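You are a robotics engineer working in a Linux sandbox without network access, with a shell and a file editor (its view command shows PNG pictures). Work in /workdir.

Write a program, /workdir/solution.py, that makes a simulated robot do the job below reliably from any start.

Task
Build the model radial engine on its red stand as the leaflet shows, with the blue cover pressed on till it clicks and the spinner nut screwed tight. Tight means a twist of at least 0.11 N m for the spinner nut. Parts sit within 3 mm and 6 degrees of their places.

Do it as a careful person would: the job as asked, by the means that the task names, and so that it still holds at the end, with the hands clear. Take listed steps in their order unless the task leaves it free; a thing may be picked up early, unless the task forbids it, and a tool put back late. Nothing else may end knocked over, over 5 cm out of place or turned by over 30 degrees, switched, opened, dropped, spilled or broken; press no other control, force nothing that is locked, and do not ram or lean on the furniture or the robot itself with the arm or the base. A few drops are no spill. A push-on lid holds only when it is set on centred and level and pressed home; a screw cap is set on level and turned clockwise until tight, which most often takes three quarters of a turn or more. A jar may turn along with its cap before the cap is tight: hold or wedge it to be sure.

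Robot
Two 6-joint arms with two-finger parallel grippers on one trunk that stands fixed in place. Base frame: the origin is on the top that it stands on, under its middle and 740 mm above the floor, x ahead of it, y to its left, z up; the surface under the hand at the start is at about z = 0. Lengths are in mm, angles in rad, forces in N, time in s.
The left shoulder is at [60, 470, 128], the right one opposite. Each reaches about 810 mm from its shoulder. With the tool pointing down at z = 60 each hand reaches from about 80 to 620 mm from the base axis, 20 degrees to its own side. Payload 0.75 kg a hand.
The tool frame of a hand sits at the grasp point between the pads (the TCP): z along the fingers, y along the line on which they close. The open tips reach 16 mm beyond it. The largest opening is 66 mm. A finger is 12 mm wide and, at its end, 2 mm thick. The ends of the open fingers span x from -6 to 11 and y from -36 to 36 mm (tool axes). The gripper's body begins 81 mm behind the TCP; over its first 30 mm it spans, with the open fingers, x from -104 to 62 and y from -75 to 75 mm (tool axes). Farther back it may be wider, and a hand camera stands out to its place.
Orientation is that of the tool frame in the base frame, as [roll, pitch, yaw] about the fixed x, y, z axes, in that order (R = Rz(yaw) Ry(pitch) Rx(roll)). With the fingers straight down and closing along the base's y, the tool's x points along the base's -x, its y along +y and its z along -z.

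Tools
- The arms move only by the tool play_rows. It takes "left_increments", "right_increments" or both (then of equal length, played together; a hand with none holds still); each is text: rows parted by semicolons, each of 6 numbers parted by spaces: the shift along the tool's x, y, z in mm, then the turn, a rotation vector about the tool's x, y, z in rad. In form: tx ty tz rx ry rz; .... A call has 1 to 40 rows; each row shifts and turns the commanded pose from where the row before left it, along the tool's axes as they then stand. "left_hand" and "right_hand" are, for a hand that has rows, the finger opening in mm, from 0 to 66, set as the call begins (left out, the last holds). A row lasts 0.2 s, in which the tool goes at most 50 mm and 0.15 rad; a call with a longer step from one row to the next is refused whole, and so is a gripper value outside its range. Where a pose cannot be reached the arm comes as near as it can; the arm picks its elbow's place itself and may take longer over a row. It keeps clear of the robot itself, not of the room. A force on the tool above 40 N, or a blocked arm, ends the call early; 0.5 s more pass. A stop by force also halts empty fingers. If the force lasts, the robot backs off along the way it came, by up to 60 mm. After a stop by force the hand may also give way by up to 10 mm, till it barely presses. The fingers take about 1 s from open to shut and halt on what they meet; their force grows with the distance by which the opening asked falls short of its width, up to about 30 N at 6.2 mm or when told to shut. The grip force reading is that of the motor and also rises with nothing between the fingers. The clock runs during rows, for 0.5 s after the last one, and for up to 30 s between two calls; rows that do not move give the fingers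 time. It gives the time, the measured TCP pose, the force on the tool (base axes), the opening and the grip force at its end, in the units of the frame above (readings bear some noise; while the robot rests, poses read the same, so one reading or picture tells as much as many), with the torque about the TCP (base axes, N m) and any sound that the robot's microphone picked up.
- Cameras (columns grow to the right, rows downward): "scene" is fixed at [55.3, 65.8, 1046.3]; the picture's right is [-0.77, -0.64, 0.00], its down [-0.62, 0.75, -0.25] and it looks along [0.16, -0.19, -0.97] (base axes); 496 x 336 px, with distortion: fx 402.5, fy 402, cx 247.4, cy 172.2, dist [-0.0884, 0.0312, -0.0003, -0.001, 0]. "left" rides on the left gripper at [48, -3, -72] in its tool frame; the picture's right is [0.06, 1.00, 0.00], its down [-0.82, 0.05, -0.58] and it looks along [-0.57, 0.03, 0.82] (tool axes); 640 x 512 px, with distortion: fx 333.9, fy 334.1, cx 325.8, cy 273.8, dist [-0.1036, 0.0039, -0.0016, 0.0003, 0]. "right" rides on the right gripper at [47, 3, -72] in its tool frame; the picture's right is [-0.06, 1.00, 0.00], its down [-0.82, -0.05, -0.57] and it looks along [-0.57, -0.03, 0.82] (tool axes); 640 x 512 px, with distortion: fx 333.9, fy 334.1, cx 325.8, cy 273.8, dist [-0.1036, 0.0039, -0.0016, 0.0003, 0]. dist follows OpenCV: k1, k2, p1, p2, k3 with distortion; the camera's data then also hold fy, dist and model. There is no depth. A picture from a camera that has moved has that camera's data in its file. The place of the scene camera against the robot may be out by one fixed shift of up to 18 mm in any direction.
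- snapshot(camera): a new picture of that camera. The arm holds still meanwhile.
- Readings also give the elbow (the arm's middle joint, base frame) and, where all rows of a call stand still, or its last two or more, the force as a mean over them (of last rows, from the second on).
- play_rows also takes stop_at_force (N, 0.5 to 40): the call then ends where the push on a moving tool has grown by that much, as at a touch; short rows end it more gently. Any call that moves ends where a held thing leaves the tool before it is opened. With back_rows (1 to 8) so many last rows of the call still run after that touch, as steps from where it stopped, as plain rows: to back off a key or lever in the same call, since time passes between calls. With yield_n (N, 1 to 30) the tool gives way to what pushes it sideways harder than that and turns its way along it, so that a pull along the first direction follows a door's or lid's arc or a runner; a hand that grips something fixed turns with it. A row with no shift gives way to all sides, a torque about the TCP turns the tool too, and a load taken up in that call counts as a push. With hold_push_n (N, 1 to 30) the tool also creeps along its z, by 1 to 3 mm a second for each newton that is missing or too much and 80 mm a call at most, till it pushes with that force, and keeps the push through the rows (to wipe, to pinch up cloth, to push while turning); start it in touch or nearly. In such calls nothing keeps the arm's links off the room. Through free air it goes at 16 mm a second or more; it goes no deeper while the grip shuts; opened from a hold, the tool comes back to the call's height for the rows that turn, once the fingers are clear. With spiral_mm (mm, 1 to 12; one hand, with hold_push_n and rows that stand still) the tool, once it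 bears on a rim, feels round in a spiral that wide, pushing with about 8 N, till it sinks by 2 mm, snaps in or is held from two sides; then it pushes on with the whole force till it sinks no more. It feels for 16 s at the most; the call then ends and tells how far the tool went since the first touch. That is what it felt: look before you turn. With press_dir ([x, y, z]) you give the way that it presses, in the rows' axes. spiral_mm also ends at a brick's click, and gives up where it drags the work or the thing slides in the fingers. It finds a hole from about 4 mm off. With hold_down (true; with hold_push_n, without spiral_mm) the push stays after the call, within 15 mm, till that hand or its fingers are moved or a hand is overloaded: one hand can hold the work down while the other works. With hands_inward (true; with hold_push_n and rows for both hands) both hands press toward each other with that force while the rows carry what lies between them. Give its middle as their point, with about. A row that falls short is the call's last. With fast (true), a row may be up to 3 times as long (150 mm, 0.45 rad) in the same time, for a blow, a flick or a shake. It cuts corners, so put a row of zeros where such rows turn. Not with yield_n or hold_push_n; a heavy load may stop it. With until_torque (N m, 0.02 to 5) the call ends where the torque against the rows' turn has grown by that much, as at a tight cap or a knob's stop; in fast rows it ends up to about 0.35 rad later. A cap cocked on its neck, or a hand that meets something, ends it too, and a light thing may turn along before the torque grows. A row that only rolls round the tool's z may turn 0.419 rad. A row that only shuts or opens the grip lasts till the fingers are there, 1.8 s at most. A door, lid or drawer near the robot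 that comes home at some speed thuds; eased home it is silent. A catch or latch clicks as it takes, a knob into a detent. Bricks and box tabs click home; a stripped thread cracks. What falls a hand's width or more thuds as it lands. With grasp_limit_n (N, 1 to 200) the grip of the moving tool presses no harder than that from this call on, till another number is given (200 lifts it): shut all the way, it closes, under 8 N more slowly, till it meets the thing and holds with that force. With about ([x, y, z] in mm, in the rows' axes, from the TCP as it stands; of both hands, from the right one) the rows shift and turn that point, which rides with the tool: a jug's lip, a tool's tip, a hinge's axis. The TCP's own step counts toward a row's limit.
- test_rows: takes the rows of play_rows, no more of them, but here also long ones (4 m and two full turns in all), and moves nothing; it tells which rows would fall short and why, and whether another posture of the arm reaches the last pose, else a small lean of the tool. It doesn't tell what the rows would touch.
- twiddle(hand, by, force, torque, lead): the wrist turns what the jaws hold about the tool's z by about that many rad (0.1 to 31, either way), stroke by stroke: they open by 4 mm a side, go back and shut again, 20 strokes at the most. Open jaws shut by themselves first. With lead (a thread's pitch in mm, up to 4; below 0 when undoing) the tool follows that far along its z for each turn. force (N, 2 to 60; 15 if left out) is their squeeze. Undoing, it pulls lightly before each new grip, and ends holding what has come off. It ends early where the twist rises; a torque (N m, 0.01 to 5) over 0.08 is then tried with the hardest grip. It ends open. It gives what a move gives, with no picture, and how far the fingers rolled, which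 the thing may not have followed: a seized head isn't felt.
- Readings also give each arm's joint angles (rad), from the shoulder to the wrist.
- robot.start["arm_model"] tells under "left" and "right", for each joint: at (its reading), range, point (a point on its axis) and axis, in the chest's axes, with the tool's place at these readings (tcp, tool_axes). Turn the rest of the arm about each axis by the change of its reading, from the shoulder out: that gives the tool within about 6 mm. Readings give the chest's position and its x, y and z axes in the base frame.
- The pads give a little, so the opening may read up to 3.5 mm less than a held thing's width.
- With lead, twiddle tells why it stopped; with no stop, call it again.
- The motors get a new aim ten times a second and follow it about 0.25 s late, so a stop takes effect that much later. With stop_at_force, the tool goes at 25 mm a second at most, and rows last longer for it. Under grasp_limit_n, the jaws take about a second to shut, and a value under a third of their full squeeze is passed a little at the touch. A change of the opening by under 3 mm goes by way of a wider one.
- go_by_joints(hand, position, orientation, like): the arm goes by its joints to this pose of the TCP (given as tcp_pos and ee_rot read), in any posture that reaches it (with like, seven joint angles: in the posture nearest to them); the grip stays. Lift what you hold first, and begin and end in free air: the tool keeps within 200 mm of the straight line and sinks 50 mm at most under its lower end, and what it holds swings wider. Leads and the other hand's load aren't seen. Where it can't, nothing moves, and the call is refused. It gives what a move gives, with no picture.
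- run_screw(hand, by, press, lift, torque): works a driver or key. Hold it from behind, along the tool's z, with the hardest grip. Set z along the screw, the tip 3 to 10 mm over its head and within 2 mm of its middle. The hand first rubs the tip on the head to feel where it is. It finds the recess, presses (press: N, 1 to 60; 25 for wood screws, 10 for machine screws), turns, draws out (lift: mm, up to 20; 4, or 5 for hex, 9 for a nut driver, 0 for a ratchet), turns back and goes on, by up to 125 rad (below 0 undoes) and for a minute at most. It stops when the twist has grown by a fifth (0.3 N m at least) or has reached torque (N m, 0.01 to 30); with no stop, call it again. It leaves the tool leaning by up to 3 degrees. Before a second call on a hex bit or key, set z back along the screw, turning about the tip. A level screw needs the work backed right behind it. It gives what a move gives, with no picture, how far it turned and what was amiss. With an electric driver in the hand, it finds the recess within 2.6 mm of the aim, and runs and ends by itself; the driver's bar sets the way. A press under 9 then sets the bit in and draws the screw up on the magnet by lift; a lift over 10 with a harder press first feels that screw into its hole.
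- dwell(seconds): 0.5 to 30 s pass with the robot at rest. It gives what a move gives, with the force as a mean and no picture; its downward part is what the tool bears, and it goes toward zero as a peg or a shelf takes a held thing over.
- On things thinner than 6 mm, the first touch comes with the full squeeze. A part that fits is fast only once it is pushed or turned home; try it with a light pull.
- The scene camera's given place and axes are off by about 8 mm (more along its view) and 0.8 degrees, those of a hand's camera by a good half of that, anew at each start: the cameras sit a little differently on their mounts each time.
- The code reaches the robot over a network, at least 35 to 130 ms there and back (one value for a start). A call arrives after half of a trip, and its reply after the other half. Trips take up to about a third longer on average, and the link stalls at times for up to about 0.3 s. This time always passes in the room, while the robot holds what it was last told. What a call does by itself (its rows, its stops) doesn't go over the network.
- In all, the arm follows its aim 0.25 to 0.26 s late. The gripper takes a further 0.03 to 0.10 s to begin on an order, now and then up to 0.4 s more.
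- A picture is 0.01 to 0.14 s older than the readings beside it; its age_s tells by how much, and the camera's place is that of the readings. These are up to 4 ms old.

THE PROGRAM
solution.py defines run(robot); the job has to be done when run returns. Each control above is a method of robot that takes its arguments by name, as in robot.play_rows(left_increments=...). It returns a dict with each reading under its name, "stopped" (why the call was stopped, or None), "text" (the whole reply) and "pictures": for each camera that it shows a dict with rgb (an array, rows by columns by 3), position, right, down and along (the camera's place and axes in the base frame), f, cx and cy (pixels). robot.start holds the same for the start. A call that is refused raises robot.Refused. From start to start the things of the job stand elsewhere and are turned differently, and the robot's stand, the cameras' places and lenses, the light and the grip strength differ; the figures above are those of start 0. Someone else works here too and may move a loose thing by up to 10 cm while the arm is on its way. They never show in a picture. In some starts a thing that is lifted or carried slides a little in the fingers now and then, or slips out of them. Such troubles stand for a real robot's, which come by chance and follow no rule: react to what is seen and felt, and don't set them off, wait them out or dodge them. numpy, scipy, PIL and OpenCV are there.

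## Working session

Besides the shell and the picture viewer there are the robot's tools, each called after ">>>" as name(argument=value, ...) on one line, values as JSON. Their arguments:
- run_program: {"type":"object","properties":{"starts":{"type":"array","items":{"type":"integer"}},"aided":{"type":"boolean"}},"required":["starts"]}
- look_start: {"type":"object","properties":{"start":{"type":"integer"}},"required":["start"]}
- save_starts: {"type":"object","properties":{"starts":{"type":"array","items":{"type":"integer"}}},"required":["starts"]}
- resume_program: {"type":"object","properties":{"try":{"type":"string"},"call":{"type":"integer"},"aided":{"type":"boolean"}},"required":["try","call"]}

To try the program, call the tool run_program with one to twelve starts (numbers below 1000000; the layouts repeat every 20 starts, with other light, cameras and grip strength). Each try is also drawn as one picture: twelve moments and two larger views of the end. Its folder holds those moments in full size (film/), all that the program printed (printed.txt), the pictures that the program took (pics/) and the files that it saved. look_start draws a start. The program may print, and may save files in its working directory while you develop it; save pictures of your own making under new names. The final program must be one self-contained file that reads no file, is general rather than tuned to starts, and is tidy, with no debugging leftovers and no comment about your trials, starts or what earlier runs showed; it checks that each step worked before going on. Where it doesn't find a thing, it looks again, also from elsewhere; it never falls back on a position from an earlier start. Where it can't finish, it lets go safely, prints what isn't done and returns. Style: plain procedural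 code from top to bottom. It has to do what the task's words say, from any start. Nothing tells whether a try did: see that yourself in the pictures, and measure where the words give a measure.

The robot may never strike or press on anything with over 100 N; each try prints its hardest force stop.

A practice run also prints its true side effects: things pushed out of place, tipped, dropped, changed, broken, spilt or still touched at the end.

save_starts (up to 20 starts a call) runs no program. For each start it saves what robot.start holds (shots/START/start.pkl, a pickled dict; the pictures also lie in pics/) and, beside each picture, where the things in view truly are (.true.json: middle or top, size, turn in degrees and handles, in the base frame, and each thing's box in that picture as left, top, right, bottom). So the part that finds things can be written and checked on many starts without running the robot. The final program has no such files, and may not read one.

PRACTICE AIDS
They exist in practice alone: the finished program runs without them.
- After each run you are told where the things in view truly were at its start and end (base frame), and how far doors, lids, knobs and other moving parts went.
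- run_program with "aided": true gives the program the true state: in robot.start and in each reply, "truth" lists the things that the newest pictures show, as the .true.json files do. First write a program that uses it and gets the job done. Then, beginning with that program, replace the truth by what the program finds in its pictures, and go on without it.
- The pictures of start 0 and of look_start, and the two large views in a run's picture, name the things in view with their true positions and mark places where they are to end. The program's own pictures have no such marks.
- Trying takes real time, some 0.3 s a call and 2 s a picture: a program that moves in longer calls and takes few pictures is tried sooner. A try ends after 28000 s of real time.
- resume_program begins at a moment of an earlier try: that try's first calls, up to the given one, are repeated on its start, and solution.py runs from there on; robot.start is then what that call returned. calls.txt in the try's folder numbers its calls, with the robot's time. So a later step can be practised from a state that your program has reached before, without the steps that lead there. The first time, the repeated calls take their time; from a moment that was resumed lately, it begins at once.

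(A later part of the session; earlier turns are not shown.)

```bash
cd /workdir/src; cat 10_math.py 15_shapes.py
```

```text
"""Build the model radial engine on its red stand, in the leaflet's order.

The arms' readings are some millimetres and degrees out, so each arm is first calibrated on the grid of the cutting mat.
The parts are found by fitting their shapes to the hand cameras' pictures. Each is taken, measured in the fingers, lined up
over its seat and let down, and a picture checks that it sits. Last, the nut is screwed tight and the propeller is lined up.
Lengths are in mm. The work frame has the base frame's axes and its origin on the table under the middle of the stand.
"""
import re
from itertools import product
from types import SimpleNamespace as Bag

import cv2
import numpy as np
from scipy.ndimage import map_coordinates
from scipy.optimize import least_squares
from scipy.spatial import ConvexHull
from scipy.spatial.transform import Rotation

DEG = np.pi / 180
UP = np.array([0., 0., 1.])
S = Bag()
RANDOM = np.random.default_rng(0)


class Trouble(Exception):
    """A step did not work out."""


class Refusal(Trouble):
    """The robot did not take a call."""


# ---------------------------------------------------------------- poses (4 x 4, mm)

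def pose(R=np.eye(3), p=(0, 0, 0)):
    T = np.zeros(np.broadcast_shapes(np.shape(R)[:-2], np.shape(p)[:-1]) + (4, 4))
    T[..., :3, :3], T[..., :3, 3], T[..., 3, 3] = R, p, 1
    return T


def shift(x=0., y=0., z=0.):
    return pose(p=(x, y, z))


def turn(x=0., y=0., z=0.):
    return pose(cv2.Rodrigues(np.array([x, y, z], float))[0])


def inv(T):
    R = np.swapaxes(T[..., :3, :3], -1, -2)
    return pose(R, -(R @ T[..., :3, 3:])[..., 0])


def rotvec(R):
    return Rotation.from_matrix(R[..., :3, :3]).as_rotvec()


def apply(T, X):
    """Points moved by one pose, or a row of points for each of many poses."""
    return np.asarray(X, float) @ np.swapaxes(T[..., :3, :3], -1, -2) + (T[:3, 3] if T.ndim == 2 else T[..., None, :3, 3])


def nudged(T, d):
    """T shifted by d[:3] and turned about its own origin by d[3:], both in outer axes."""
    return pose(Rotation.from_rotvec(d[..., 3:]).as_matrix() @ T[..., :3, :3], T[..., :3, 3] + d[..., :3])


def difference(A, B):
    """The d with nudged(B, d) = A."""
    return np.concatenate([(A - B)[..., :3, 3], rotvec(A @ inv(B))], -1)


def norm(v):
    return np.linalg.norm(v, axis=-1)


def unit(v):
    return v / np.maximum(norm(v), 1e-9)[..., None]


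def wrap(a, period=2 * np.pi):
    return (a + period / 2) % period - period / 2


def heading(T):
    return np.arctan2(T[..., 1, 0], T[..., 0, 0])


def tilt(T):
    return np.arccos(np.clip(T[..., 2, 2], -1, 1))


def circle(radius, z, n=24):
    a = np.arange(n) * 2 * np.pi / n
    return np.c_[radius * np.cos(a), radius * np.sin(a), np.full(n, float(z))]


def upright(yaw=0., lean=0.):
    """Tool pointing down with its camera looking towards yaw; lean > 0 makes the view steeper."""
    return turn(z=yaw) @ turn(y=np.pi + lean)


# ---------------------------------------------------------------- arm kinematics

SHOULDER = np.array([60., 470., 128.])
UPPER, CRANK, FOREARM, TOOL = 300., 59.5, 300., 199.75
LOWEST = np.array([-2.95, -1.7, .42, -2.9, .25, -2.95])
HIGHEST = np.array([2.95, 1.15, 2.9, 2.9, 2.13, 2.95])


def hinge(angle, i, j):
    R = np.zeros(np.shape(angle) + (3, 3)) + np.eye(3)
    R[..., i, i] = R[..., j, j] = np.cos(angle)
    R[..., j, i], R[..., i, j] = np.sin(angle), -np.sin(angle)
    return R


def forward(arm, q):
    """Tool pose in the base frame for one set of joint angles or for many."""
    q = np.moveaxis(np.asarray(q, float), -1, 0)
    R = hinge(q[0], 0, 1) @ hinge(q[1], 2, 0)
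    p = arm.shoulder + R @ [CRANK, 0, UPPER]
    R = R @ hinge(q[2], 2, 0)
    p = p + R[..., 2] * FOREARM
    R = R @ hinge(q[3], 0, 1) @ hinge(q[4], 2, 0) @ hinge(q[5], 0, 1)
    return pose(R, p + R[..., 2] * TOOL)


def inverse(arm, T):
    """Joint angles for tool poses in the base frame; a stretched arm where they are too far."""
    x, y, z = np.moveaxis(T[..., :3, 3] - T[..., :3, 2] * TOOL - arm.shoulder, -1, 0)
    upper, crank = np.hypot(UPPER, CRANK), np.arctan2(CRANK, UPPER)
    bend = np.arccos(np.clip((x * x + y * y + z * z - upper ** 2 - FOREARM ** 2) / (2 * upper * FOREARM), -1, 1))
    waist, elbow = np.arctan2(y, x), bend + crank
    lift = np.arctan2(np.hypot(x, y), z) - crank - np.arctan2(FOREARM * np.sin(bend), upper + FOREARM * np.cos(bend))
    M = np.swapaxes(hinge(waist, 0, 1) @ hinge(lift + elbow, 2, 0), -1, -2) @ T[..., :3, :3]
    return np.stack([waist, lift, elbow, np.arctan2(M[..., 1, 2], M[..., 0, 2]),
                     np.arccos(np.clip(M[..., 2, 2], -1, 1)), np.arctan2(M[..., 2, 1], -M[..., 2, 0])], -1)


def stretch(q):
    """Horizontal distance from shoulder to wrist, in metres."""
    q = np.asarray(q)
    return (UPPER * np.sin(q[..., 1]) + CRANK * np.cos(q[..., 1])
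            + FOREARM * np.sin(q[..., 1] + q[..., 2])) / 1000


def joint_errors(arm, q):
    """What the true joint angles have beyond their readings."""
    return arm.zero + arm.drift + np.multiply.outer(stretch(q) - .45, [0, arm.flex, 0, 0, 0, 0])


def tool_at(arm, q=None):
    """True tool pose in the work frame, whose origin lies under the middle of the stand."""
    q = arm.q if q is None else np.asarray(q)
    return arm.base @ forward(arm, q + joint_errors(arm, q))


def joints_for(arm, T):
    q = inverse(arm, inv(arm.base) @ T)
    return q - joint_errors(arm, q - arm.zero)


def in_range(q):
    return np.all((q >= LOWEST) & (q <= HIGHEST), -1)


# ---------------------------------------------------------------- shapes

SECTOR = 2 * np.pi / 7
SHAFT_TOP = 135.
FAR = 14.


def solid(corners, triangles, distance, paint, T=np.eye(4)):
    """A piece of a shape: its mesh, wound outwards, its signed distance and its colour."""
    return Bag(corners=apply(T, corners), triangles=np.array(triangles), paint=paint,
               distance=lambda X: distance(apply(inv(T), X)))


def hull(corners, paint, T=np.eye(4)):
    corners = np.array(corners, float)
    convex = ConvexHull(corners)
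    planes, triangles = convex.equations, convex.simplices
    a, b, c = corners[triangles.T]
    inwards = np.sum(np.cross(b - a, c - a) * planes[:, :3], 1) < 0
    triangles = np.where(inwards[:, None], triangles[:, ::-1], triangles)
    return solid(corners, triangles, lambda X: (X @ planes[:, :3].T + planes[:, 3]).max(-1), paint, T)


def prism(outline, low, high, paint, T=np.eye(4)):
    return hull([(x, y, z) for x, y, *_ in outline for z in (low, high)], paint, T)


def box(xs, ys, zs, paint, T=np.eye(4)):
    return prism([(x, y) for x in xs for y in ys], *zs, paint, T)


def lathe(profile, paint, T=np.eye(4)):
    """A body turned about z; its profile of (r, z) runs anticlockwise."""
    a = np.array(profile, float)
    b = np.roll(a, -1, 0)
    n = int(np.clip(12 * np.sqrt(a[:, 0].max()), 16, 80))
    i, j = [m.ravel() for m in np.mgrid[:len(a), :n]]
    quads = np.c_[i * n + j, i * n + (j + 1) % n, (i + 1) % len(a) * n + (j + 1) % n, (i + 1) % len(a) * n + j]

    def distance(X):
        p = np.stack([np.hypot(X[..., 0], X[..., 1]) + 1e-6, X[..., 2]], -1)
        nearest, inside = np.inf, False
        for c, d in zip(a, b - a):
            e = p - c
            if c[0] or d[0]:
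                nearest = np.minimum(nearest, norm(e - np.clip(e @ d / (d @ d), 0, 1)[..., None] * d))
            inside = inside ^ (((e[..., 1] >= 0) != (e[..., 1] >= d[1])) & ((e[..., 0] * d[1] - e[..., 1] * d[0]) * d[1] < 0))
        return np.where(inside, -nearest, nearest)

    return solid(np.vstack([circle(r, z, n) for r, z in a]), np.vstack([quads[:, :3], quads[:, [0, 2, 3]]]), distance, paint, T)


def tube(inner, outer, low, high, paint, T=np.eye(4)):
    return lathe([(inner, low), (outer, low), (outer, high), (inner, high)], paint, T)


def rod(a, b, radius, paint):
    d = np.array(b, float) - a
    return tube(0, radius, 0, norm(d), paint, shift(*a) @ turn(z=np.arctan2(d[1], d[0])) @ turn(y=np.arccos(unit(d)[2])))


def spread(weights, count):
    """count indices, spread evenly over the weights, and how far into its own weight each one lies."""
    total = np.cumsum(weights)
    at = (np.arange(count) + .5) * total[-1] / count
    index = np.searchsorted(total, at)
    return index, (total[index] - at) / weights[index]


def skin_and_edges(piece, density):
    """Points on the faces (point, normal) and on the edges (point, direction, both faces' normals)."""
    a, b, c = piece.corners[piece.triangles.T]
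    area = norm(np.cross(b - a, c - a)) / 2
    normals, real = unit(np.cross(b - a, c - a)), np.nonzero(area > 1e-6)[0]
    i, u = spread(area, int(area.sum() * density) + 8)
    u, v = np.sqrt(u)[:, None], (np.arange(len(i)) * .618034 % 1)[:, None]
    skin = np.stack([a[i] + u * ((1 - v) * (b - a)[i] + v * (c - a)[i]), normals[i]], 1)
    owner = {(t[k], t[k - 1]): f for f, t in zip(real, piece.triangles[real].tolist()) for k in range(3)}
    m, n, f, g = np.array([(m, n, f, owner[n, m]) for (m, n), f in owner.items()
                           if m < n and (n, m) in owner and normals[f] @ normals[owner[n, m]] < .9999]).T
    d = piece.corners[n] - piece.corners[m]
    i, u = spread(norm(d), int(norm(d).sum() * np.sqrt(density)) + 8)
    return skin, np.stack([piece.corners[m[i]] + u[:, None] * d[i], unit(d[i]), normals[f[i]], normals[g[i]]], 1)


def shape(pieces, density=.6, headings=1, **facts):
    """Pieces joined: points on the faces and edges that lie bare, and a grid of signed distances."""
    corners = np.vstack([p.corners for p in pieces])
    low = np.floor(corners.min(0) - FAR)
    field = np.full(np.int32(corners.max(0) + FAR + 2 - low), FAR, np.float32)
    for p in pieces:
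        cells = tuple(slice(int(a), int(b)) for a, b in zip(p.corners.min(0) - FAR - low, p.corners.max(0) + FAR + 1 - low))
        field[cells] = np.minimum(field[cells], p.distance(np.moveaxis(np.mgrid[cells], 0, -1) + low))

    skins, edges, paints = [], [], []
    for piece in pieces:
        def bare(X):
            return np.min([p.distance(X) for p in pieces if p is not piece] + [np.ones(len(X))], 0) > .02

        skin, edge = skin_and_edges(piece, density)
        X, _, a, b = np.moveaxis(edge, 1, 0)
        X, aside = X + .1 * unit(a + b), .3 * unit(a - b) * (np.sum(a * b, 1) < .9)[:, None]
        skins.append(skin[bare(skin[:, 0] + .3 * skin[:, 1])])
        edges.append(edge[bare(X + aside) & bare(X - aside)])
        paints += [piece.paint] * len(skins[-1])
    skin, normals = np.moveaxis(np.vstack(skins), 1, 0)
    return Bag(field=field, low=low, skin=skin, normals=normals, paints=np.array(paints), edges=np.vstack(edges),
               corners=corners[ConvexHull(corners).vertices], radius=norm(corners).max(), middle=(corners.min(0) + corners.max(0)) / 2,
               headings=headings, **facts)


def distance_to(kind, X):
    """Signed distance from points in a shape's own frame to that shape, FAR at the most."""
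    return map_coordinates(kind.field, np.moveaxis(X - kind.low, -1, 0), order=1, cval=FAR)


def cylinder_pieces():
    pieces = [box((-28.6, -24.4), (-8, 8), (-9, 8.8), 'steel'), box((-24.6, -17.9), (-5.1, 5.1), (-9, 8.8), 'steel'),
              tube(0, 11.5, -18.1, 10.6, 'black', turn(y=np.pi / 2)), box((10.6, 22.4), (-12.2, 12.2), (-12, 11.6), 'steel')]
    for s in (-1, 1):
        pieces += [box((18.9, 28), (4 * s, 10.5 * s), (5.6, 16), 'black'), rod((-17.7, 3 * s, 13.4), (21, 7.5 * s, 15), .8, 'steel')]
    return pieces


def crankcase_pieces():
    pieces = [lathe([(0, 11), (70, 11), (70, 20), (67, 23), (0, 23)], 'red'), tube(0, 33, 43, 48, 'steel'), tube(0, 20, 23, 43, 'black'),
              prism(circle(24.3 / np.cos(SECTOR / 2), 0, 7), 47, 67, 'steel', turn(z=SECTOR / 2)),
              tube(0, 5, 66, 106, 'steel'), tube(0, 3, 105, SHAFT_TOP, 'steel')]
    for k in range(7):
        pieces.append(prism([(24, 9), (31.9, 9), (29.8, 14.4), (26.9, 19.3), (22, 13.1)], 47, 67, 'steel', turn(z=k * SECTOR)))
        pieces += [box((30, 32.5), (6 * s, 9.2 * s), (47, 67), 'steel', turn(z=k * SECTOR)) for s in (-1, 1)]
    for k in (.5, 2.5, 4.5, 5.5):
        pieces += [box((43, 63), (-4, 4), (22, 33), 'black', turn(z=k * SECTOR)), box((43, 50), (-4, 4), (22, 44), 'black', turn(z=k * SECTOR))]
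    return pieces


def propeller_pieces():
    stations = [(10, 5.6, 4.8, 35), (22, 6.3, 4.3, 35), (36, 9.2, 3.4, 30), (52, 11.6, 2.8, 24), (72, 12.8, 2.3, 19),
                (98, 11.6, 1.8, 14), (115, 8.9, 1.5, 12), (127, 5.5, 1.1, 11), (135, 1, .5, 10)]
    sections = [apply(shift(x, 0, 6) @ turn(x=pitch * DEG) @ turn(y=np.pi / 2), circle(1, 0, 12) * [thick, wide, 0])
                for x, wide, thick, pitch in stations]
    return [tube(3.6, 12.9, 0, 12, 'wood')] + [hull(np.vstack(pair), 'wood', turn(z=a)) for pair in zip(sections, sections[1:]) for a in (0, np.pi)]


def make_kinds():
    """The kit. Round parts have their origin in the middle of their underside."""
    level, flipped = [np.eye(4)], [turn(x=np.pi)]
    on_side = [turn(z=a * DEG) @ turn(y=np.pi / 2) for a in range(0, 360, 30)]
    rolls = [[turn(z=a) @ turn(x=roll * DEG) for a in (0, np.pi)] for roll in (0, 90, -90, 180)]
    cover = [(5.3, 0), (31.9, 0), (31.9, 6.8), (15.9, 7), (15.9, 18.6), (14.9, 19.6), (5.3, 19.6)]
    housing = [(5.2, 0), (16.7, 0), (16.4, 5), (15.3, 10), (13.05, 14.7), (10.1, 18.4), (5.2, 18.4)]
    nut = [(0, 0), (12.8, 0), (12.8, 10.2), (11.3, 10.2), (10.8, 13), (9.2, 17.5), (5.5, 21.8), (2, 23.7), (0, 24)]
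    kinds = Bag(
        fingertips=shape([hull((FINGER[:2].reshape(-1, 3) + [0, 33, 0]) * [1, side, 1], 'black') for side in (-1, 1)], name='fingertips'),
        crankcase=shape(crankcase_pieces(), .4, name='crankcase'),
        exhaust=shape([lathe(circle(5, 0, 20)[:, :2] + [56.5, 5], 'copper')], .3, name='exhaust ring', lies=level, odd_lies=[]),
        cylinder=shape(cylinder_pieces(), name='finned cylinder', headings=12, lies=sum(rolls[:3], []),
                       odd_lies=rolls[3] + [turn(z=a * DEG) @ turn(y=-np.pi / 2) for a in range(0, 360, 30)]),
        cover=shape([lathe(cover, 'blue')], name='blue cover', lies=level, odd_lies=flipped),
        ignition=shape([tube(16.9, 22.4, 0, 9.5, 'brass')], name='ignition ring', lies=level, odd_lies=[]),
        housing=shape([lathe(housing, 'steel')], name='gear housing', lies=level, odd_lies=flipped + on_side),
        propeller=shape(propeller_pieces(), .3, name='wooden propeller', headings=45, lies=level, odd_lies=[]),
        spacer=shape([lathe([(3.6, 0), (11.45, 0), (11.4, 8), (3.6, 8)], 'black')], name='hub spacer', lies=level, odd_lies=on_side[:6]),
        nut=shape([lathe(nut, 'brass')], name='spinner nut', lies=level, odd_lies=on_side))
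    kinds.housing.paints[np.abs(kinds.housing.normals[:, 2]) < .9] = 'shiny'
    return kinds


FINGERTIP, PADS = np.array([3.1, 0, 16]), np.array([3., 0, 10])
FINGER = np.array([[(x, y, z) for x in xs for y in ys] for xs, ys, z in (
    ((-1.9, 8.1), (.2, 1.8), 16), ((-9.3, 13.5), (1.8, 11.4), -9), ((-24, 24), (4, 28), -50), ((-30, 30), (5, 40), -81))], float)
BODY = np.array([((-45, 30), (-75, 75), (-111, -81)), ((30, 64), (-22, 22), (-110, -76)),
                 ((-120, -45), (-32, 32), (-145, -92)), ((-45, 45), (-40, 40), (-240, -111))], float)


def make_hand():
    """Points on a finger, and on the gripper's body and the wrist, in tool axes."""
    tip, root = hull(FINGER[:2].reshape(-1, 3), ''), hull(FINGER[1:].reshape(-1, 3), '')
    finger = [skin_and_edges(piece, density)[which][:, 0]
              for piece, which, density in ((tip, 0, .1), (tip, 1, .3), (root, 0, .012), (root, 1, .02))]
    return np.vstack(finger), np.vstack([points[:, 0] for spans in BODY for points in skin_and_edges(box(*spans, ''), .004)])
```

```bash
cd /workdir/src; cat 20_motion.py 25_world.py
```

```text
# ---------------------------------------------------------------- moving

OPEN = 66.
STIFFNESS = np.array([43, 265, 227, 10, 37, 10]) * 1e3  # N mm a radian


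def call(control, **args):
    try:
        reply = getattr(S.robot, control)(**args)
    except S.robot.Refused as refusal:
        raise Refusal('%s was refused: %s' % (control, refusal))
    take_readings(reply)
    return reply


def read_pose(reply, name):
    return pose(Rotation.from_euler('xyz', reply[name + '_ee_rot']).as_matrix(), reply[name + '_tcp_pos'])


def take_readings(reply):
    for arm in S.arms:
        if arm.name + '_tcp_pos' in reply:
            arm.q = inverse(arm, read_pose(reply, arm.name))
            arm.width = reply[arm.name + '_grip_width']
            arm.twist = reply[arm.name + '_ft_torque'][2]
            arm.squeeze = reply[arm.name + '_finger_force']  # DBG
    for sound in re.findall('snap|click|pop', str(reply.get('heard'))):
        S.cover_fast = sound != 'pop'


def friction_band(arm, q):
    """Reading minus command at which each joint starts to move up (row 0) or down (row 1)."""
    load = stretch(q)
    return arm.band + 1e-3 * np.array([[-2.5, -11 + 30 * load, -3, -3, -3.5, -4],
                                       [2.5, 8 + 62 * load, 17, 3, 3.5, 4]])


def lag_for(arm, q, motion):
    """The lag of joints that move by motion; the middle of the band for those that hardly do."""
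    low, high = friction_band(arm, q)
    return (low + high) / 2 - np.clip(motion / 1.2e-3, -1, 1) * (high - low) / 2


def learn_friction(arm, way):
    """After a slow move in free air each joint that went up or down lags by the edge of its band."""
    band, lag = friction_band(arm, arm.q), arm.q - arm.aim
    for row, sign in enumerate((1, -1)):
        surprise = np.clip(lag - band[row], -.008, .008)
        arm.band[row] += .35 * surprise * ((way == sign) | (surprise * sign < 0))
    arm.band += np.outer([-.5, .5], np.maximum(.002 - np.diff(friction_band(arm, arm.q), axis=0)[0], 0))


def as_text(rows):
    return '; '.join(' '.join('%.5f' % v for v in row) for row in rows)


def went_through(arm, reply, aim):
    """Note the command that a move has left. False if the robot cut the move short."""
    cut = reply['stopped'] or any('out of reach' in key for key in reply)
    arm.aim = arm.q.copy() if cut else aim
    arm.aim_known = arm.aim_known and not cut
    if arm.load and (arm.width < arm.load.gap - 7 or 'left the tool' in str(reply['stopped'])):
        thing, arm.load = arm.load, None
        thing.pose = tool_at(arm) @ thing.in_hand
        lose(thing)
        raise Trouble('the %s slipped out of the fingers' % thing.kind.name)
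    return not cut


def play(arm, aims, grip=None, rest=0, **options):
    """Command the joint angles in aims, a row each."""
    if not len(aims):
        aims, rest = [arm.aim], rest - 1
    aims = np.array(list(aims) + [aims[-1]] * rest)
    for first in range(0, len(aims), 40):
        part = aims[first:first + 40]
        T = forward(arm, np.vstack([arm.aim, part]))
        steps = [inv(a) @ b for a, b in zip(T, T[1:])]
        args = {arm.name + '_increments': as_text(np.r_[s[:3, 3], rotvec(s)] for s in steps)}
        if grip is not None and first == 0:
            args[arm.name + '_hand'] = arm.grip = float(np.clip(grip, 0, OPEN))
        if not went_through(arm, call('play_rows', **args, **options), part[-1]):
            return False
    return True


def steer(arm, aim):
    """In free air: command joint angles absolutely, which is more exact than rows are."""
    aim = np.clip(aim, LOWEST - .08, HIGHEST + .06)
    T = forward(arm, aim)
    like = np.insert(aim * [-arm.side, 1, 1, -arm.side, 1, -arm.side], 2, 0)
    try:
        reply = call('go_by_joints', hand=arm.name, position=T[:3, 3].tolist(), like=like.tolist(),
                     orientation=Rotation.from_matrix(T[:3, :3]).as_euler('xyz').tolist())
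    except Refusal:
        dbg('REFUSED', __import__('sys').exc_info()[1])  # DBG
        return play(arm, between(arm, arm.aim, aim), rest=1)
    arm.aim_known = True
    return went_through(arm, reply, aim)


def between(arm, a, b, step=36., swing=.125):
    """Joint angles from a to b, close enough together to be a row each."""
    for n in range(1, 200):
        path = np.linspace(a, b, n + 1)
        T = forward(arm, path)
        if (norm(np.diff(T[:, :3, 3], axis=0)).max() <= step
                and norm(rotvec(np.swapaxes(T[:-1], 1, 2) @ T[1:])).max() <= swing):
            return list(path[1:])


def follow(arm, path, grip=None, rest=0, **options):
    """Go through joint angles, leading each joint by its friction."""
    ahead = np.diff(np.vstack([arm.q, path]), axis=0)
    ahead = ahead + np.vstack([ahead[1:], ahead[-1:]])
    aims = []
    for q, motion in zip(path, ahead):
        aims += between(arm, aims[-1] if aims else arm.aim, q - lag_for(arm, q, motion), 49, .148)
    return play(arm, aims, grip, rest, **options)


def glide(arm, T, step=10., grip=None, rest=1, free=True):
    """Move the tool along a straight line, step mm a row."""
    start, before = tool_at(arm), arm.q
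    d = difference(T, start)
    n = int(max(norm(d[:3]) / step, norm(d[3:]) / .08)) + 1
    path = [joints_for(arm, nudged(start, d * (i + 1) / n)) for i in range(n)]
    path = np.clip(path, LOWEST - [.08, .08, .12, .08, .1, .08], HIGHEST + .05)
    done = follow(arm, path, grip, rest)
    if done and free and n > 2:
        last = path[-1] - path[-3]
        learn_friction(arm, np.sign(last) * (np.abs(last) > .005) * ((arm.q - before) * np.sign(last) > .005))
    return done


def jacobian(arm, point=(0, 0, 0)):
    """How a point of the tool shifts and turns with each joint."""
    T = tool_at(arm, arm.q + np.vstack([np.zeros(6), 1e-5 * np.eye(6)])) @ shift(*point)
    return np.array([difference(moved, T[0]) for moved in T[1:]]).T * 1e5


def inch(arm, motion):
    """In free air: move some joints a little, and take the pull off the others so that they stay."""
    before, way = arm.q, np.sign(motion)
    lead, lag = lag_for(arm, before, way), arm.q - arm.aim
    lead = np.where((lag - lead) * way < 0, np.clip(lag, lead - .006, lead + .006), lead)
    done = steer(arm, before + motion - lead)
    if done:
        learn_friction(arm, way * ((arm.q - before) * way > .003))
    return done


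def relax(arm):
    """Take the pull off all joints."""
    play(arm, between(arm, arm.aim, arm.q - lag_for(arm, arm.q, 0)), rest=1)


def settle(arm, T, across, along, angle, point=FINGERTIP, tries=4):
    """Bring a point of the tool to where T puts it, with as few of the large joints as will do."""
    scale = np.r_[1, 1, .5, 25, 25, 25]
    for _ in range(tries):
        miss = difference(T @ shift(*point), tool_at(arm) @ shift(*point))
        if norm(miss[:2]) < across and abs(miss[2]) < along and norm(miss[3:]) < angle:
            return
        J = jacobian(arm, point)
        miss[2] *= abs(miss[2]) > .8 * along
        for joints in ([3, 4, 5], [1, 3, 4, 5], [0, 1, 3, 4, 5], [1, 2, 3, 4, 5], range(6)):
            motion = np.zeros(6)
            motion[joints] = np.linalg.lstsq((J * scale[:, None])[:, joints], miss * scale, rcond=None)[0]
            left = miss - J @ motion
            if norm(left[:2]) < .6 * across and abs(left[2]) < .6 * along and norm(left[3:]) < .8 * angle:
                break
        if not inch(arm, np.clip(motion, -.12, .12) * (np.abs(motion) > .0012)):
            return
    dbg('   unsettled', difference(T @ shift(*point), tool_at(arm) @ shift(*point)) / [1, 1, 1, DEG, DEG, DEG])  # DBG


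def line_up(arm, point, target, across):
    """Turn the wrist till the shoulder alone would swing a point of the tool through target.
    The wrist's joints move in small jerks, so each is tried until it lands well and then left alone."""
    for attempt in range(14):
        J = jacobian(arm, point)[:3, [1, 3, 4]]
        wrist = np.linalg.solve(J, target - apply(tool_at(arm), point))[1:]
        off = np.abs(wrist) * norm(J[:2, 1:].T) > across * (1 + attempt / 14)
        if not off.any() and attempt:
            break
        inch(arm, np.r_[0, 0, 0, np.clip(wrist, -.04, .04) * off, 0])
    dbg('   lined up', attempt, wrist * norm(J[:2, 1:].T))  # DBG


def swing(arm, point, depth):
    """Lower a point of the tool, or raise it, by the shoulder alone; the other joints stay stuck."""
    motion = np.array([0, -depth / jacobian(arm, point)[2, 1], 0, 0, 0, 0])
    start = arm.q - lag_for(arm, arm.q, motion)
    start[1] = (max if depth > 0 else min)(start[1], arm.aim[1])
    return play(arm, between(arm, arm.aim, start + motion, 2.5), rest=2)


def plunge(arm, T, point=(0, 0, 0), step=2.5):
    """A short way down or up to T by the shoulder, while the wrist keeps a point of the tool on its line."""
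    joints, motion = [1, 3, 4, 5], np.zeros(6)
    miss = difference(T @ shift(*point), tool_at(arm) @ shift(*point))
    motion[joints] = np.linalg.solve(jacobian(arm, point)[[0, 1, 2, 5]][:, joints], miss[[0, 1, 2, 5]])
    return follow(arm, arm.q + np.outer(np.linspace(0, 1, int(abs(miss[2]) / step) + 2)[1:], np.clip(motion, -.1, .1)), rest=2)


def set_grip(arm, width, rest=3, **options):
    play(arm, [], width, rest, **options)


def bear_down(arm, force, point=(0, 0, 0), rest=2):
    """Press a point of the tool down with about this many newtons, by the shoulder; the other joints only stand firm."""
    torque = jacobian(arm, point)[2] * -force
    aim = arm.q - lag_for(arm, arm.q, np.array([0, .01, 0, 0, 0, 0]) * (force > 0)) + torque / STIFFNESS * [0, 1, 1, 1, 1, 0]
    return play(arm, np.linspace(arm.aim, aim, 3)[1:], rest=rest)


# ---------------------------------------------------------------- keeping clear

MAT = 11.
BOARD = np.array([[-178., -280.], [102., 280.]])
LEAFLET_FOOT, LEAFLET_SPAN, LEAFLET_LEAN = 118., 225., 26 * DEG
POLE_RADIUS = 48.
RESTS = np.array(  # the board's wooden rests for the parts: middle, half sides, rounding and top
    [(x, -196, 3.5, 52, 0, 18) for x in (-11.5, 68.5)]
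    + [(x, y, 8, 4, 0, 14) for y, xs in ((178, (-73, -11, 51)), (262, (-122, -60, 2, 64))) for x in xs]
    + [(x, y, 0, 0, r, top) for x, y, disc, pin, tip in ((-80, -136, 12.5, 4.5, 26), (-84, -232, 20, 15, 22), (-146, -240, 9, 4.5, 26),
                                                         (-142, 48, 10.5, 3, 26), (-150, -128, 7, 3, 22), (-150, -184, 7, 2, 22))
       for r, top in ((disc, 18), (pin, tip))])


def off_board(X):
    """Signed distance from the board's outline."""
    d = np.abs(X[..., :2] - BOARD.mean(0)) - np.diff(BOARD, axis=0)[0] / 2
    return norm(np.maximum(d, 0)) + np.minimum(d.max(-1), 0)


def above_ground(X):
    out, up = off_board(X), X[..., 2] - MAT
    return np.minimum(X[..., 2], np.where((out > 0) & (up > 0), np.hypot(out, up), np.maximum(out, up)))


def off_rests(X):
    """Distance from the wooden rests on the board."""
    d, low = np.full(X.shape[:-1], FAR), X[..., 2] < RESTS[:, 5].max() + FAR
    Y = X[low][:, None]
    out = norm(np.maximum(np.abs(Y[..., :2] - RESTS[:, :2]) - RESTS[:, 2:4], 0)) - RESTS[:, 4]
    up = Y[..., 2] - RESTS[:, 5]
    d[low] = np.where((out > 0) & (up > 0), np.hypot(out, up), np.maximum(out - 3 * (out == 0), up)).min(1, initial=FAR)
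    return d


def off_furniture(X, stand):
    """Distance from the leaflet behind the board, the robot's pole and the arms' bases."""
    x, y, z = np.moveaxis(X, -1, 0)
    leaflet = np.maximum((LEAFLET_FOOT - x) * np.cos(LEAFLET_LEAN) + z * np.sin(LEAFLET_LEAN), np.abs(y) - LEAFLET_SPAN)
    pole = np.hypot(x + stand[0], y + stand[1]) - POLE_RADIUS + np.clip(z - 50, 0, 12)
    r = np.hypot(x + stand[0] - SHOULDER[0], np.abs(y + stand[1]) - SHOULDER[1])
    return np.minimum.reduce([leaflet, pole, np.maximum(r - 102, z - 20), np.maximum(r - 62, z - 175)])


def off_things(X, but=()):
    """Distance from points to the nearest thing that isn't in a hand."""
    d = np.full(X.shape[:-1], FAR)
    for thing in S.things:
        if thing.pose is not None and not thing.held and not any(thing is other for other in but):
            near = norm(X - thing.pose[:3, 3]) < thing.kind.radius + FAR
            if near.any():
                d[near] = np.minimum(d[near], distance_to(thing.kind, apply(inv(thing.pose), X[near])))
    return d


def on_stand(thing):
    return norm(thing.pose[:2, 3] - S.engine.pose[:2, 3]) < STAND_RADIUS


def fingers(width):
    one = S.finger + [0, width / 2, 0]
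    return np.vstack([one, one * [1, -1, 1]])


def off_shaft(T):
    """Distance of the gripper's body from the engine's shaft, which is thin enough to slip between its points."""
    X = apply(inv(T) @ S.engine.pose, np.outer(np.arange(SHAFT_TOP - 3, 70, -8), UP))
    d = np.abs(X[..., None, :] - BODY.mean(2)) - np.diff(BODY)[..., 0] / 2
    return (norm(np.maximum(d, 0)) + np.minimum(d.max(-1), 0)).min((-1, -2)) - 3.5


def clearance(arm, T, width, load=None, but=()):
    """Least distance of the hand and its load from everything, for each tool pose in T. The ground counts as nearer than it is."""
    points = [fingers(width), S.body]
    if load:
        points.append(apply(load.in_hand, load.kind.skin[::len(load.kind.skin) // 300 + 1]))
    X = apply(T, np.vstack(points))
    height = above_ground(X)
    room = np.minimum.reduce([height, 3 + height / 4, off_rests(X), off_furniture(X, arm.stand), off_things(X, but)])
    return np.minimum(room.min(-1), off_shaft(T))


def within_reach(arm, T, q):
    """Whether the arm is neither stretched, nor folded against itself, nor far over on the other's side."""
    return (in_range(q) & (q[..., 2] > .6) & (q[..., 2] + .2 * q[..., 4] < 2.85) & (np.abs(q[..., 5]) < 2.75)
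            & ((T[..., 1, 3] + arm.stand[1]) * arm.side > -190))


def free_way(arm, a, b, width, care):
    """Whether the hand stays clear between two postures; near them it may be as close to things as it is there."""
    T = tool_at(arm, [a] + between(arm, a, b, 12, .1))
    ends = clearance(arm, T[[0, -1]], width, arm.load)
    moved = np.r_[0, np.cumsum(norm(np.diff(apply(T, [(0, 0, 16), (-80, 0, -90)]), axis=0)).max(1))]
    margin = np.minimum(12 * care, np.minimum(ends[0] + .2 * care * moved, ends[1] + .2 * care * (moved[-1] - moved)) - 1.5)
    return all(np.all(clearance(arm, T[k::4], width, arm.load) >= margin[k::4]) for k in range(min(4, len(T))))


def outlets(arm, q, width, care):
    """A posture, and the roomy ones that it leads to by raising the arm, drawing it in or swinging it aside."""
    steps = np.array([(0, -.05, 0), (0, -.11, 0), (0, -.2, 0), (0, -.35, 0), (0, -.25, .2), (0, -.5, .35), (0, -.75, .5),
                      (0, -.1, -.25), (.15, -.15, 0), (-.15, -.15, 0)])
    return [q] + [p for p in q + np.c_[steps, 0 * steps] if np.all(p[1:3] > LOWEST[1:3]) and p[2] < HIGHEST[2]
                  and clearance(arm, tool_at(arm, p), width, arm.load) > 10 * care and free_way(arm, q, p, width, care)]


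def route(arm, goal, width):
    """Postures on a free way to goal; None if there is none."""
    if free_way(arm, arm.q, goal, width, 1):
        return [arm.q, goal]
    for care in (1, .4):
        ways = [[arm.q, a, b, goal] for b, a in product(outlets(arm, goal, width, care), outlets(arm, arm.q, width, care))]
        for way in sorted(ways, key=lambda way: norm(np.diff(way, axis=0)[:, :3]).sum()):
            if free_way(arm, way[1], way[2], width, care):
                return way
    return None


def travel(arm, goal, grip=None):
    """Go through free air to the joint angles of goal."""
    for _ in range(3):
        if not arm.aim_known:
            inch(arm, np.zeros(6))
        stops = route(arm, goal, arm.width if grip is None else max(grip, arm.width))
        if stops is None:
            raise Trouble('no free way for the %s hand' % arm.name)
        pace = (22., .1) if arm.load else (36., .125)
        path = [q for a, b in zip(stops, stops[1:]) if np.any(a != b) for q in between(arm, a, b, *pace)]
        if follow(arm, path or [goal], grip, 1):
            return
    raise Trouble('the %s arm was stopped on its way' % arm.name)
```

```bash
cd /workdir/src; cat 30_camera.py 40_fit.py
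```

```text
# ---------------------------------------------------------------- pictures and the mat's grid

GRID = np.array([2., 0.])
STAND_RADIUS, STAND_TOP = 70., 23.


def camera_pose(picture):
    u, _, vt = np.linalg.svd(np.array([picture['right'], picture['down'], picture['along']], float).T)
    return pose(u @ vt, picture['position'])


def project(pic, X, camera=None):
    Y = apply(inv(pic.camera if camera is None else camera), X)
    depth = np.maximum(Y[..., 2], 1e-3)
    x, y = Y[..., 0] / depth, Y[..., 1] / depth
    k1, k2, p1, p2 = pic.dist[:4]
    r2 = np.minimum(x * x + y * y, 3.)
    g = 1 + k1 * r2 + k2 * r2 * r2
    xy = np.stack([x * g + 2 * p1 * x * y + p2 * (r2 + 2 * x * x), y * g + p1 * (r2 + 2 * y * y) + 2 * p2 * x * y], -1)
    return np.clip(xy * np.diag(pic.K)[:2] + pic.K[:2, 2], -5e3, 5e3)


def rays(pic, uv):
    xy = cv2.undistortPointsIter(np.float64(uv).reshape(-1, 1, 2), pic.K, pic.dist, None, None, (3, 20, 1e-7))
    return np.c_[xy.reshape(-1, 2), np.ones(len(xy))]


def sample(image, uv, outside=0):
    """Values of an image at pixel positions of any shape."""
    flat = np.float32(uv).reshape(-1, 2)
    padded = np.pad(flat, ((0, 256 - len(flat) % 256), (0, 0))).reshape(-1, 256, 2)
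    values = cv2.remap(image, padded, None, cv2.INTER_LINEAR, borderValue=(outside,) * 4)
    return values.reshape((-1,) + image.shape[2:])[:len(flat)].reshape(uv.shape[:-1] + image.shape[2:])


def green(pic):
    """Mask of the mat's colour."""
    r, g, b = cv2.split(cv2.GaussianBlur(np.float32(pic.rgb), (0, 0), 1.5) + 4)
    return np.float32((g > 1.22 * r) & (g > 1.04 * b) & (b > .55 * g) & (g > 16))


def grid_lines(pic):
    """Rays to points on the mat's lines, and the normals of the planes through camera and line."""
    G = cv2.GaussianBlur(np.log(pic.rgb @ np.float32([.4, .35, .25]) + 8), (0, 0), 1.1)
    gx, gy = cv2.Sobel(G, -1, 1, 0, scale=1 / 8), cv2.Sobel(G, -1, 0, 1, scale=1 / 8)
    xx, xy, yy = [cv2.GaussianBlur(cv2.Sobel(G, -1, a, b, scale=1 / 4), (0, 0), .6) for a, b in ((2, 0), (1, 1), (0, 2))]
    spread = np.hypot((xx - yy) / 2, xy)
    ridge = spread - (xx + yy) / 2
    a = .5 * np.arctan2(-2 * xy, yy - xx)
    nx, ny = np.cos(a), np.sin(a)
    t = (gx * nx + gy * ny) / np.maximum(ridge, 1e-6)
    ok = (cv2.erode(green(pic), np.ones((7, 7))) > 0) & (np.abs(t) < .55) & (ridge > 0) & (spread > .33 * ridge)
    if ok.sum() < 300:
        return None
    ok &= ridge > max(np.percentile(ridge[ok], 45), .004)
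    v, u = [i[::ok.sum() // 3500 + 1] for i in np.nonzero(ok)]
    if len(u) < 150:
        return None
    c2, s2 = [cv2.GaussianBlur(m * spread * (ridge > 0), (0, 0), 2.2)[v, u] for m in (yy - xx, -2 * xy)]
    a = .5 * np.arctan2(s2, c2)
    uv = np.c_[u + (t * nx)[v, u], v + (t * ny)[v, u]]
    r = rays(pic, uv)
    return r, unit(np.cross(r, rays(pic, uv + np.c_[-np.sin(a), np.cos(a)])))


def lock_on_grid(r, axis, camera, span):
    """Fit the camera so that each ray meets a line of the 10 mm grid, from a small patch outwards."""
    index, height = np.arange(len(r)), camera[2, 3] - MAT
    D = r @ camera[:3, :3].T
    G = D[:, :2] / -D[:, 2:]
    away = norm(G - G[np.argmin(norm(G - np.median(G, 0)))]) * height
    patch = max(np.percentile(away, 20), 25)
    near = np.exp(-(away / patch) ** 2)
    heights = height + np.arange(-span, span + .1)
    Z = np.array([np.exp(.2j * np.pi * np.outer(heights, G[axis == a, a])) @ near[axis == a] for a in (0, 1)])
    best = np.argmax(np.abs(Z).sum(0))
    first = T = pose(camera[:3, :3], np.r_[GRID - np.angle(Z[:, best]) * 5 / np.pi, heights[best] + MAT])
    for grow, soft in zip((.8, .8, 1, 1.2, 1.5, 2, 2.5, 3.5, 5, 9, 9, 9), (2, 1.5, 1.5, 1.5, 1.5, 1.2, 1.2, 1, .8, .6, .5, .4)):
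        D = r @ T[:3, :3].T
        depth = (MAT - T[2, 3]) / np.minimum(D[:, 2], -.05)
        V = D * depth[:, None]
        e = wrap(T[axis, 3] + V[index, axis] - GRID[axis], 10)
        A = np.eye(3)[axis]
        A[:, 2] = -V[index, axis] / V[:, 2]
        J = np.c_[A, np.cross(V, A)]
        blur = norm(A) * depth / 150
        W = np.exp(-(away / patch / grow) ** 2) / (1 + (e / soft / np.maximum(blur, .8)) ** 2) ** 2 / blur ** 2
        P = np.diag([.01, .01, .01, 1e4, 1e4, 1e4]) / grow ** 2
        H = (J.T * W) @ J + P
        T = nudged(T, -np.linalg.solve(H, (J.T * W) @ e + P @ difference(T, first)))
    T[:2, 3] += 10 * np.round((camera - T)[:2, 3] / 10)
    return Bag(camera=T, share=np.mean(np.abs(e) < np.clip(.5 * blur, .5, 1.2)), weight=H / .6 ** 2)


def camera_from_grid(pic, rough):
    """Camera pose from the mat's lines, but for whole squares; None where they don't tell it."""
    lines = grid_lines(pic)
    if lines is None:
        return None
    r, normals = lines
    T = pic.camera
    for soft in (.15, .1, .06, .05, .04, .04, 0) if rough else (0,):
        N = normals @ T[:3, :3].T
        along = (np.abs(N[:, 1]) < np.abs(N[:, 0])).astype(int)
        e = N[np.arange(len(N)), along]
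        if soft:
            J, W = np.cross(N, np.eye(3)[along]), 1 / (1 + (e / soft) ** 2) ** 2
            w = np.linalg.solve((J.T * W) @ J + .3 * np.eye(3), (J.T * W) @ e + .3 * difference(T, pic.camera)[3:])
            T = nudged(T, np.r_[0, 0, 0, -w])
    keep = (np.abs(e) < .17) & (r @ T[2, :3] < -.3)
    if min(np.sum(keep & (along == 0)), np.sum(keep & (along == 1))) < 80:
        return None
    best = None
    for w in [np.zeros(3)] + (list(np.r_[np.eye(3), -np.eye(3)] * .03) if rough else []):
        fit = lock_on_grid(r[keep], 1 - along[keep], nudged(T, np.r_[0, 0, 0, w]), 35 if rough else 4)
        best = fit if best is None or fit.share > best.share else best
        if best.share > .8:
            break
    return best if best.share > .62 else None


def squares_off(pic, camera, reach):
    """By how many mm, in whole squares, the mat lies off along x and y, and how plainly; below 0 if it fits nowhere."""
    x, y = np.mgrid[-211.25 - reach:140 + reach:2.5, -311.25 - reach:312 + reach:2.5]
    X = np.stack([x, y, np.full(x.shape, MAT)], -1)
    to, uv = camera[:3, 3] - X, project(pic, X, camera)
    votes = (sample(green(pic), uv) - .5) * (sample(pic.free, uv) > 0) * (unit(to)[..., 2] > .5)
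    behind_stand = np.minimum(norm(X[..., :2]), norm((X + to * (STAND_TOP - MAT - 2) / to[..., 2:])[..., :2])) < STAND_RADIUS
    cut = slice(int(reach / 2.5), -int(reach / 2.5))
    mat = ((off_board(X) < 0) & ~behind_stand)[cut, cut]
    score = cv2.matchTemplate(np.float32(votes), np.float32(mat), cv2.TM_CCORR)[::4, ::4]
    best = np.array(np.unravel_index(score.argmax(), score.shape))
    leads = np.array([np.diff(np.sort(score.max(axis))[-2:])[0] for axis in (1, 0)])
    squares = (best * 10. - reach) * (leads > 10)
    stray = np.sum((votes > 0) & (off_board(X - np.r_[squares, 0]) > 4)) / (np.sum(votes > 0) + 1)
    dbg('squares', squares, leads.round(), round(stray, 3))  # DBG
    return squares, leads * (stray < .008) - (stray >= .008)


def past_fingers(arm, width):
    """Mask of the pixels that the fingers leave free."""
    free = np.ones(arm.lens.size, np.uint8)
    for points in np.split(fingers(width), 2):
        points = points[apply(inv(arm.mount), points)[:, 2] > 8]
        cv2.fillConvexPoly(free, cv2.convexHull(np.int32(project(arm.lens, points, arm.mount))), 0)
    return cv2.erode(free, np.ones((7, 7)))


def snapshot(arm):
    """A picture of a hand's camera, placed by the arm's model."""
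    call('dwell', seconds=.5)
    picture = call('snapshot', camera=arm.name)['pictures'][arm.name]
    pic = Bag(rgb=np.uint8(picture['rgb']), K=arm.lens.K, dist=arm.lens.dist, q=arm.q, width=arm.width)
    place_by_model(arm, pic)
    keep(arm, pic)  # DBG
    return pic


def place_by_model(arm, pic):
    arm.drift = np.zeros(6)
    pic.camera, pic.mount, pic.free = tool_at(arm, pic.q) @ arm.mount, arm.mount, past_fingers(arm, pic.width)


def place_by_grid(arm, pic):
    """Correct a picture's camera pose by the grid, and with it the arm's model nearby."""
    fit = camera_from_grid(pic, False)
    if fit:
        d = difference(fit.camera, pic.camera)
        d = np.linalg.solve(fit.weight + np.diag(1 / np.array([1, 1, 1, .004, .004, .004]) ** 2), fit.weight @ d)
        pic.grid = np.r_[d[:3], d[3:] / DEG]  # DBG
        if norm(d[:3]) < 4.5 and norm(d[3:]) < 1.5 * DEG:
            pic.camera = nudged(pic.camera, d)
            arm.drift = np.clip(joints_for(arm, pic.camera @ inv(arm.mount)) - pic.q, -.06, .06)


def look(arm):
    pic = snapshot(arm)
    place_by_grid(arm, pic)
    develop(arm, pic)
    return pic


# ---------------------------------------------------------------- fitting shapes to pictures

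def in_the_open(kind, X, eye):
    """Which points this shape does not hide from the eye; all in the shape's frame."""
    steps = np.r_[1.2:8:.9, 8:min(2 * kind.radius, 110):1.8]
    return distance_to(kind, X[:, None] + unit(eye - X)[:, None] * steps[:, None]).min(1) > -.35


def outline(kind, eye, count):
    """Points on the edges that show from eye, and for each the way across it, square to the line of sight."""
    X, along, a, b = np.moveaxis(kind.edges, 1, 0)
    ray = unit(eye - X)
    fa, fb = np.sum(a * ray, 1), np.sum(b * ray, 1)
    across = np.cross(along, ray)
    sharp = np.sum(a * b, 1) < .8
    shows = (fa * fb <= 0) | (sharp & (np.minimum(fa, fb) > .12))
    if kind.paints[0] == 'brass':  # seen at a slant, polished walls mirror what is behind them
        shows = np.where(sharp, np.maximum(fa, fb) > .35, shows)
    i = np.nonzero(shows & (norm(across) > .35))[0]
    i = i[np.linspace(0, len(i) - 1, min(len(i), int(1.5 * count))).astype(int)]
    i = i[in_the_open(kind, X[i], eye)]
    return X[i], unit(across[i]) * np.sign(np.sum(across[i] * (a + b)[i], 1))[:, None]


def unobstructed(pic, X, thing, among):
    """Which points lie in the picture, hidden neither by the fingers nor by other things."""
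    eye = pic.camera[:3, 3]
    shown = sample(pic.free, project(pic, X)) > 0
    if thing.held:
        in_picture = sample(pic.names + 1, project(pic, X)) > 0
        shown |= in_picture & (np.abs(apply(pic.mount @ inv(pic.camera), X)[:, 1]) < pic.width / 2 - .3)
    for other in among:
        if other is not thing and other.pose is not None:
            Y, e = apply(inv(other.pose), X), apply(inv(other.pose), eye)
            ray = unit(e - Y)
            t = np.maximum(-np.sum(Y * ray, 1), 0)
            i = np.nonzero(shown & (norm(Y + ray * t[:, None]) < other.kind.radius))[0]
            steps = np.maximum(t[i, None] + np.arange(-other.kind.radius, other.kind.radius, 2), 2)
            shown[i] = distance_to(other.kind, Y[i, None] + ray[i, None] * steps[..., None]).min(1, initial=FAR) > 0
    return shown


def edge_profiles(thing, T, pic, reach, count, among):
    """For points of the outline: how strong an edge the picture has at each half pixel across it."""
    eye = pic.camera[:3, 3]
    X, across = outline(thing.kind, apply(inv(T), eye), count)
    X, across = apply(T, X), across @ T[:3, :3].T
    shown = unobstructed(pic, X, thing, among)
    X, across = X[shown], across[shown]
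    uv = project(pic, X)
    step = project(pic, X + .1 * across) - uv
    along = unit(project(pic, X + .1 * np.cross(across, unit(eye - X))) - uv)
    normal = along[:, ::-1] * [1, -1]
    size = np.sum(step * normal, 1) * 10
    at = uv[:, None] + normal[:, None] * np.arange(-reach - 1, reach + 1.1, .5)[:, None]
    values = sum(sample(pic.tones, at + along[:, None] * side) for side in (-1.5, 0, 1.5)) / 3
    inside = np.all((at > 2) & (at < np.array(pic.free.shape[::-1]) - 3), -1)
    change = norm(values[:, 3:-1] - values[:, 1:-3]) * inside[:, 2:-2] / (values.mean((1, 2))[:, None] + 20)
    return X, across / np.maximum(np.abs(size), .01)[:, None], np.where((size < 0)[:, None], change[:, ::-1], change)


def edge_peaks(change):
    """Where each profile has its edges, to a fraction of a pixel, and how much each counts."""
    before, here, after = change[:, :-2], change[:, 1:-1], change[:, 2:]
    bulge = np.maximum(2 * here - before - after, 1e-6)
    places = (np.arange(here.shape[1]) - here.shape[1] // 2 + np.clip((after - before) / bulge / 2, -.5, .5)) / 2
    strength = np.maximum(here - .025, 0)
    return places, (here >= before) & (here > after), strength / (strength + .15) * here / (change.max(1, keepdims=True) + .02)


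def fit_shape(thing, T, pictures, prior, stages=(7, 4, 2.5), count=260, among=None, riders=()):
    """The pose near T at which the outline of the thing, and of those that ride on it, lies on edges.
    prior(T) gives further residuals."""
    for reach in stages:
        shapes = [(thing, T, count)] + [(rider, T @ inv(thing.pose) @ rider.pose, count // 6) for rider in riders]
        lines = [edge_profiles(one, U, pic, np.ceil(reach), n, S.things if among is None else among)
                 for one, U, n in shapes for pic in pictures]
        X, across, change = [np.concatenate(parts) for parts in zip(*lines)]
        if len(X) < 12:
            return Bag(pose=T, match=0., points=0, weight=np.zeros((6, 6)))
        places, peak, strength = edge_peaks(change)
        J = np.c_[across, np.cross(X - T[:3, 3], across)] / np.sum(across ** 2, 1)[:, None]
        r = prior(T)
        P = np.array([prior(nudged(T, d)) - r for d in np.eye(6) * 1e-4]).T * 1e4
        d = np.zeros(6)
        for width in np.geomspace(.5 * reach, max(.18 * reach, .6), 8):
            off = places - (J @ d)[:, None]
            pull = peak * strength * np.exp(-.5 * (off / width) ** 2)
            total = pull.sum(1)
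            W = total / (total + .08) / (4 * width ** 2)
            H = (J.T * W) @ J + P.T @ P
            d += np.linalg.solve(H, (J.T * W) @ (np.sum(pull * off, 1) / (total + 1e-9)) - P.T @ (r + P @ d))
        T = nudged(T, d)
    return Bag(pose=T, match=np.mean(total / (total + .15)), points=len(X), weight=H)


def near(T, mm, degrees, axes=np.eye(4)):
    """A prior that ties a pose to T, within so much along and about the given axes."""
    scale = np.r_[np.broadcast_to(mm, 3), np.broadcast_to(degrees, 3) * DEG]
    return lambda U: (difference(U, T).reshape(2, 3) @ axes[:3, :3]).ravel() / scale
```

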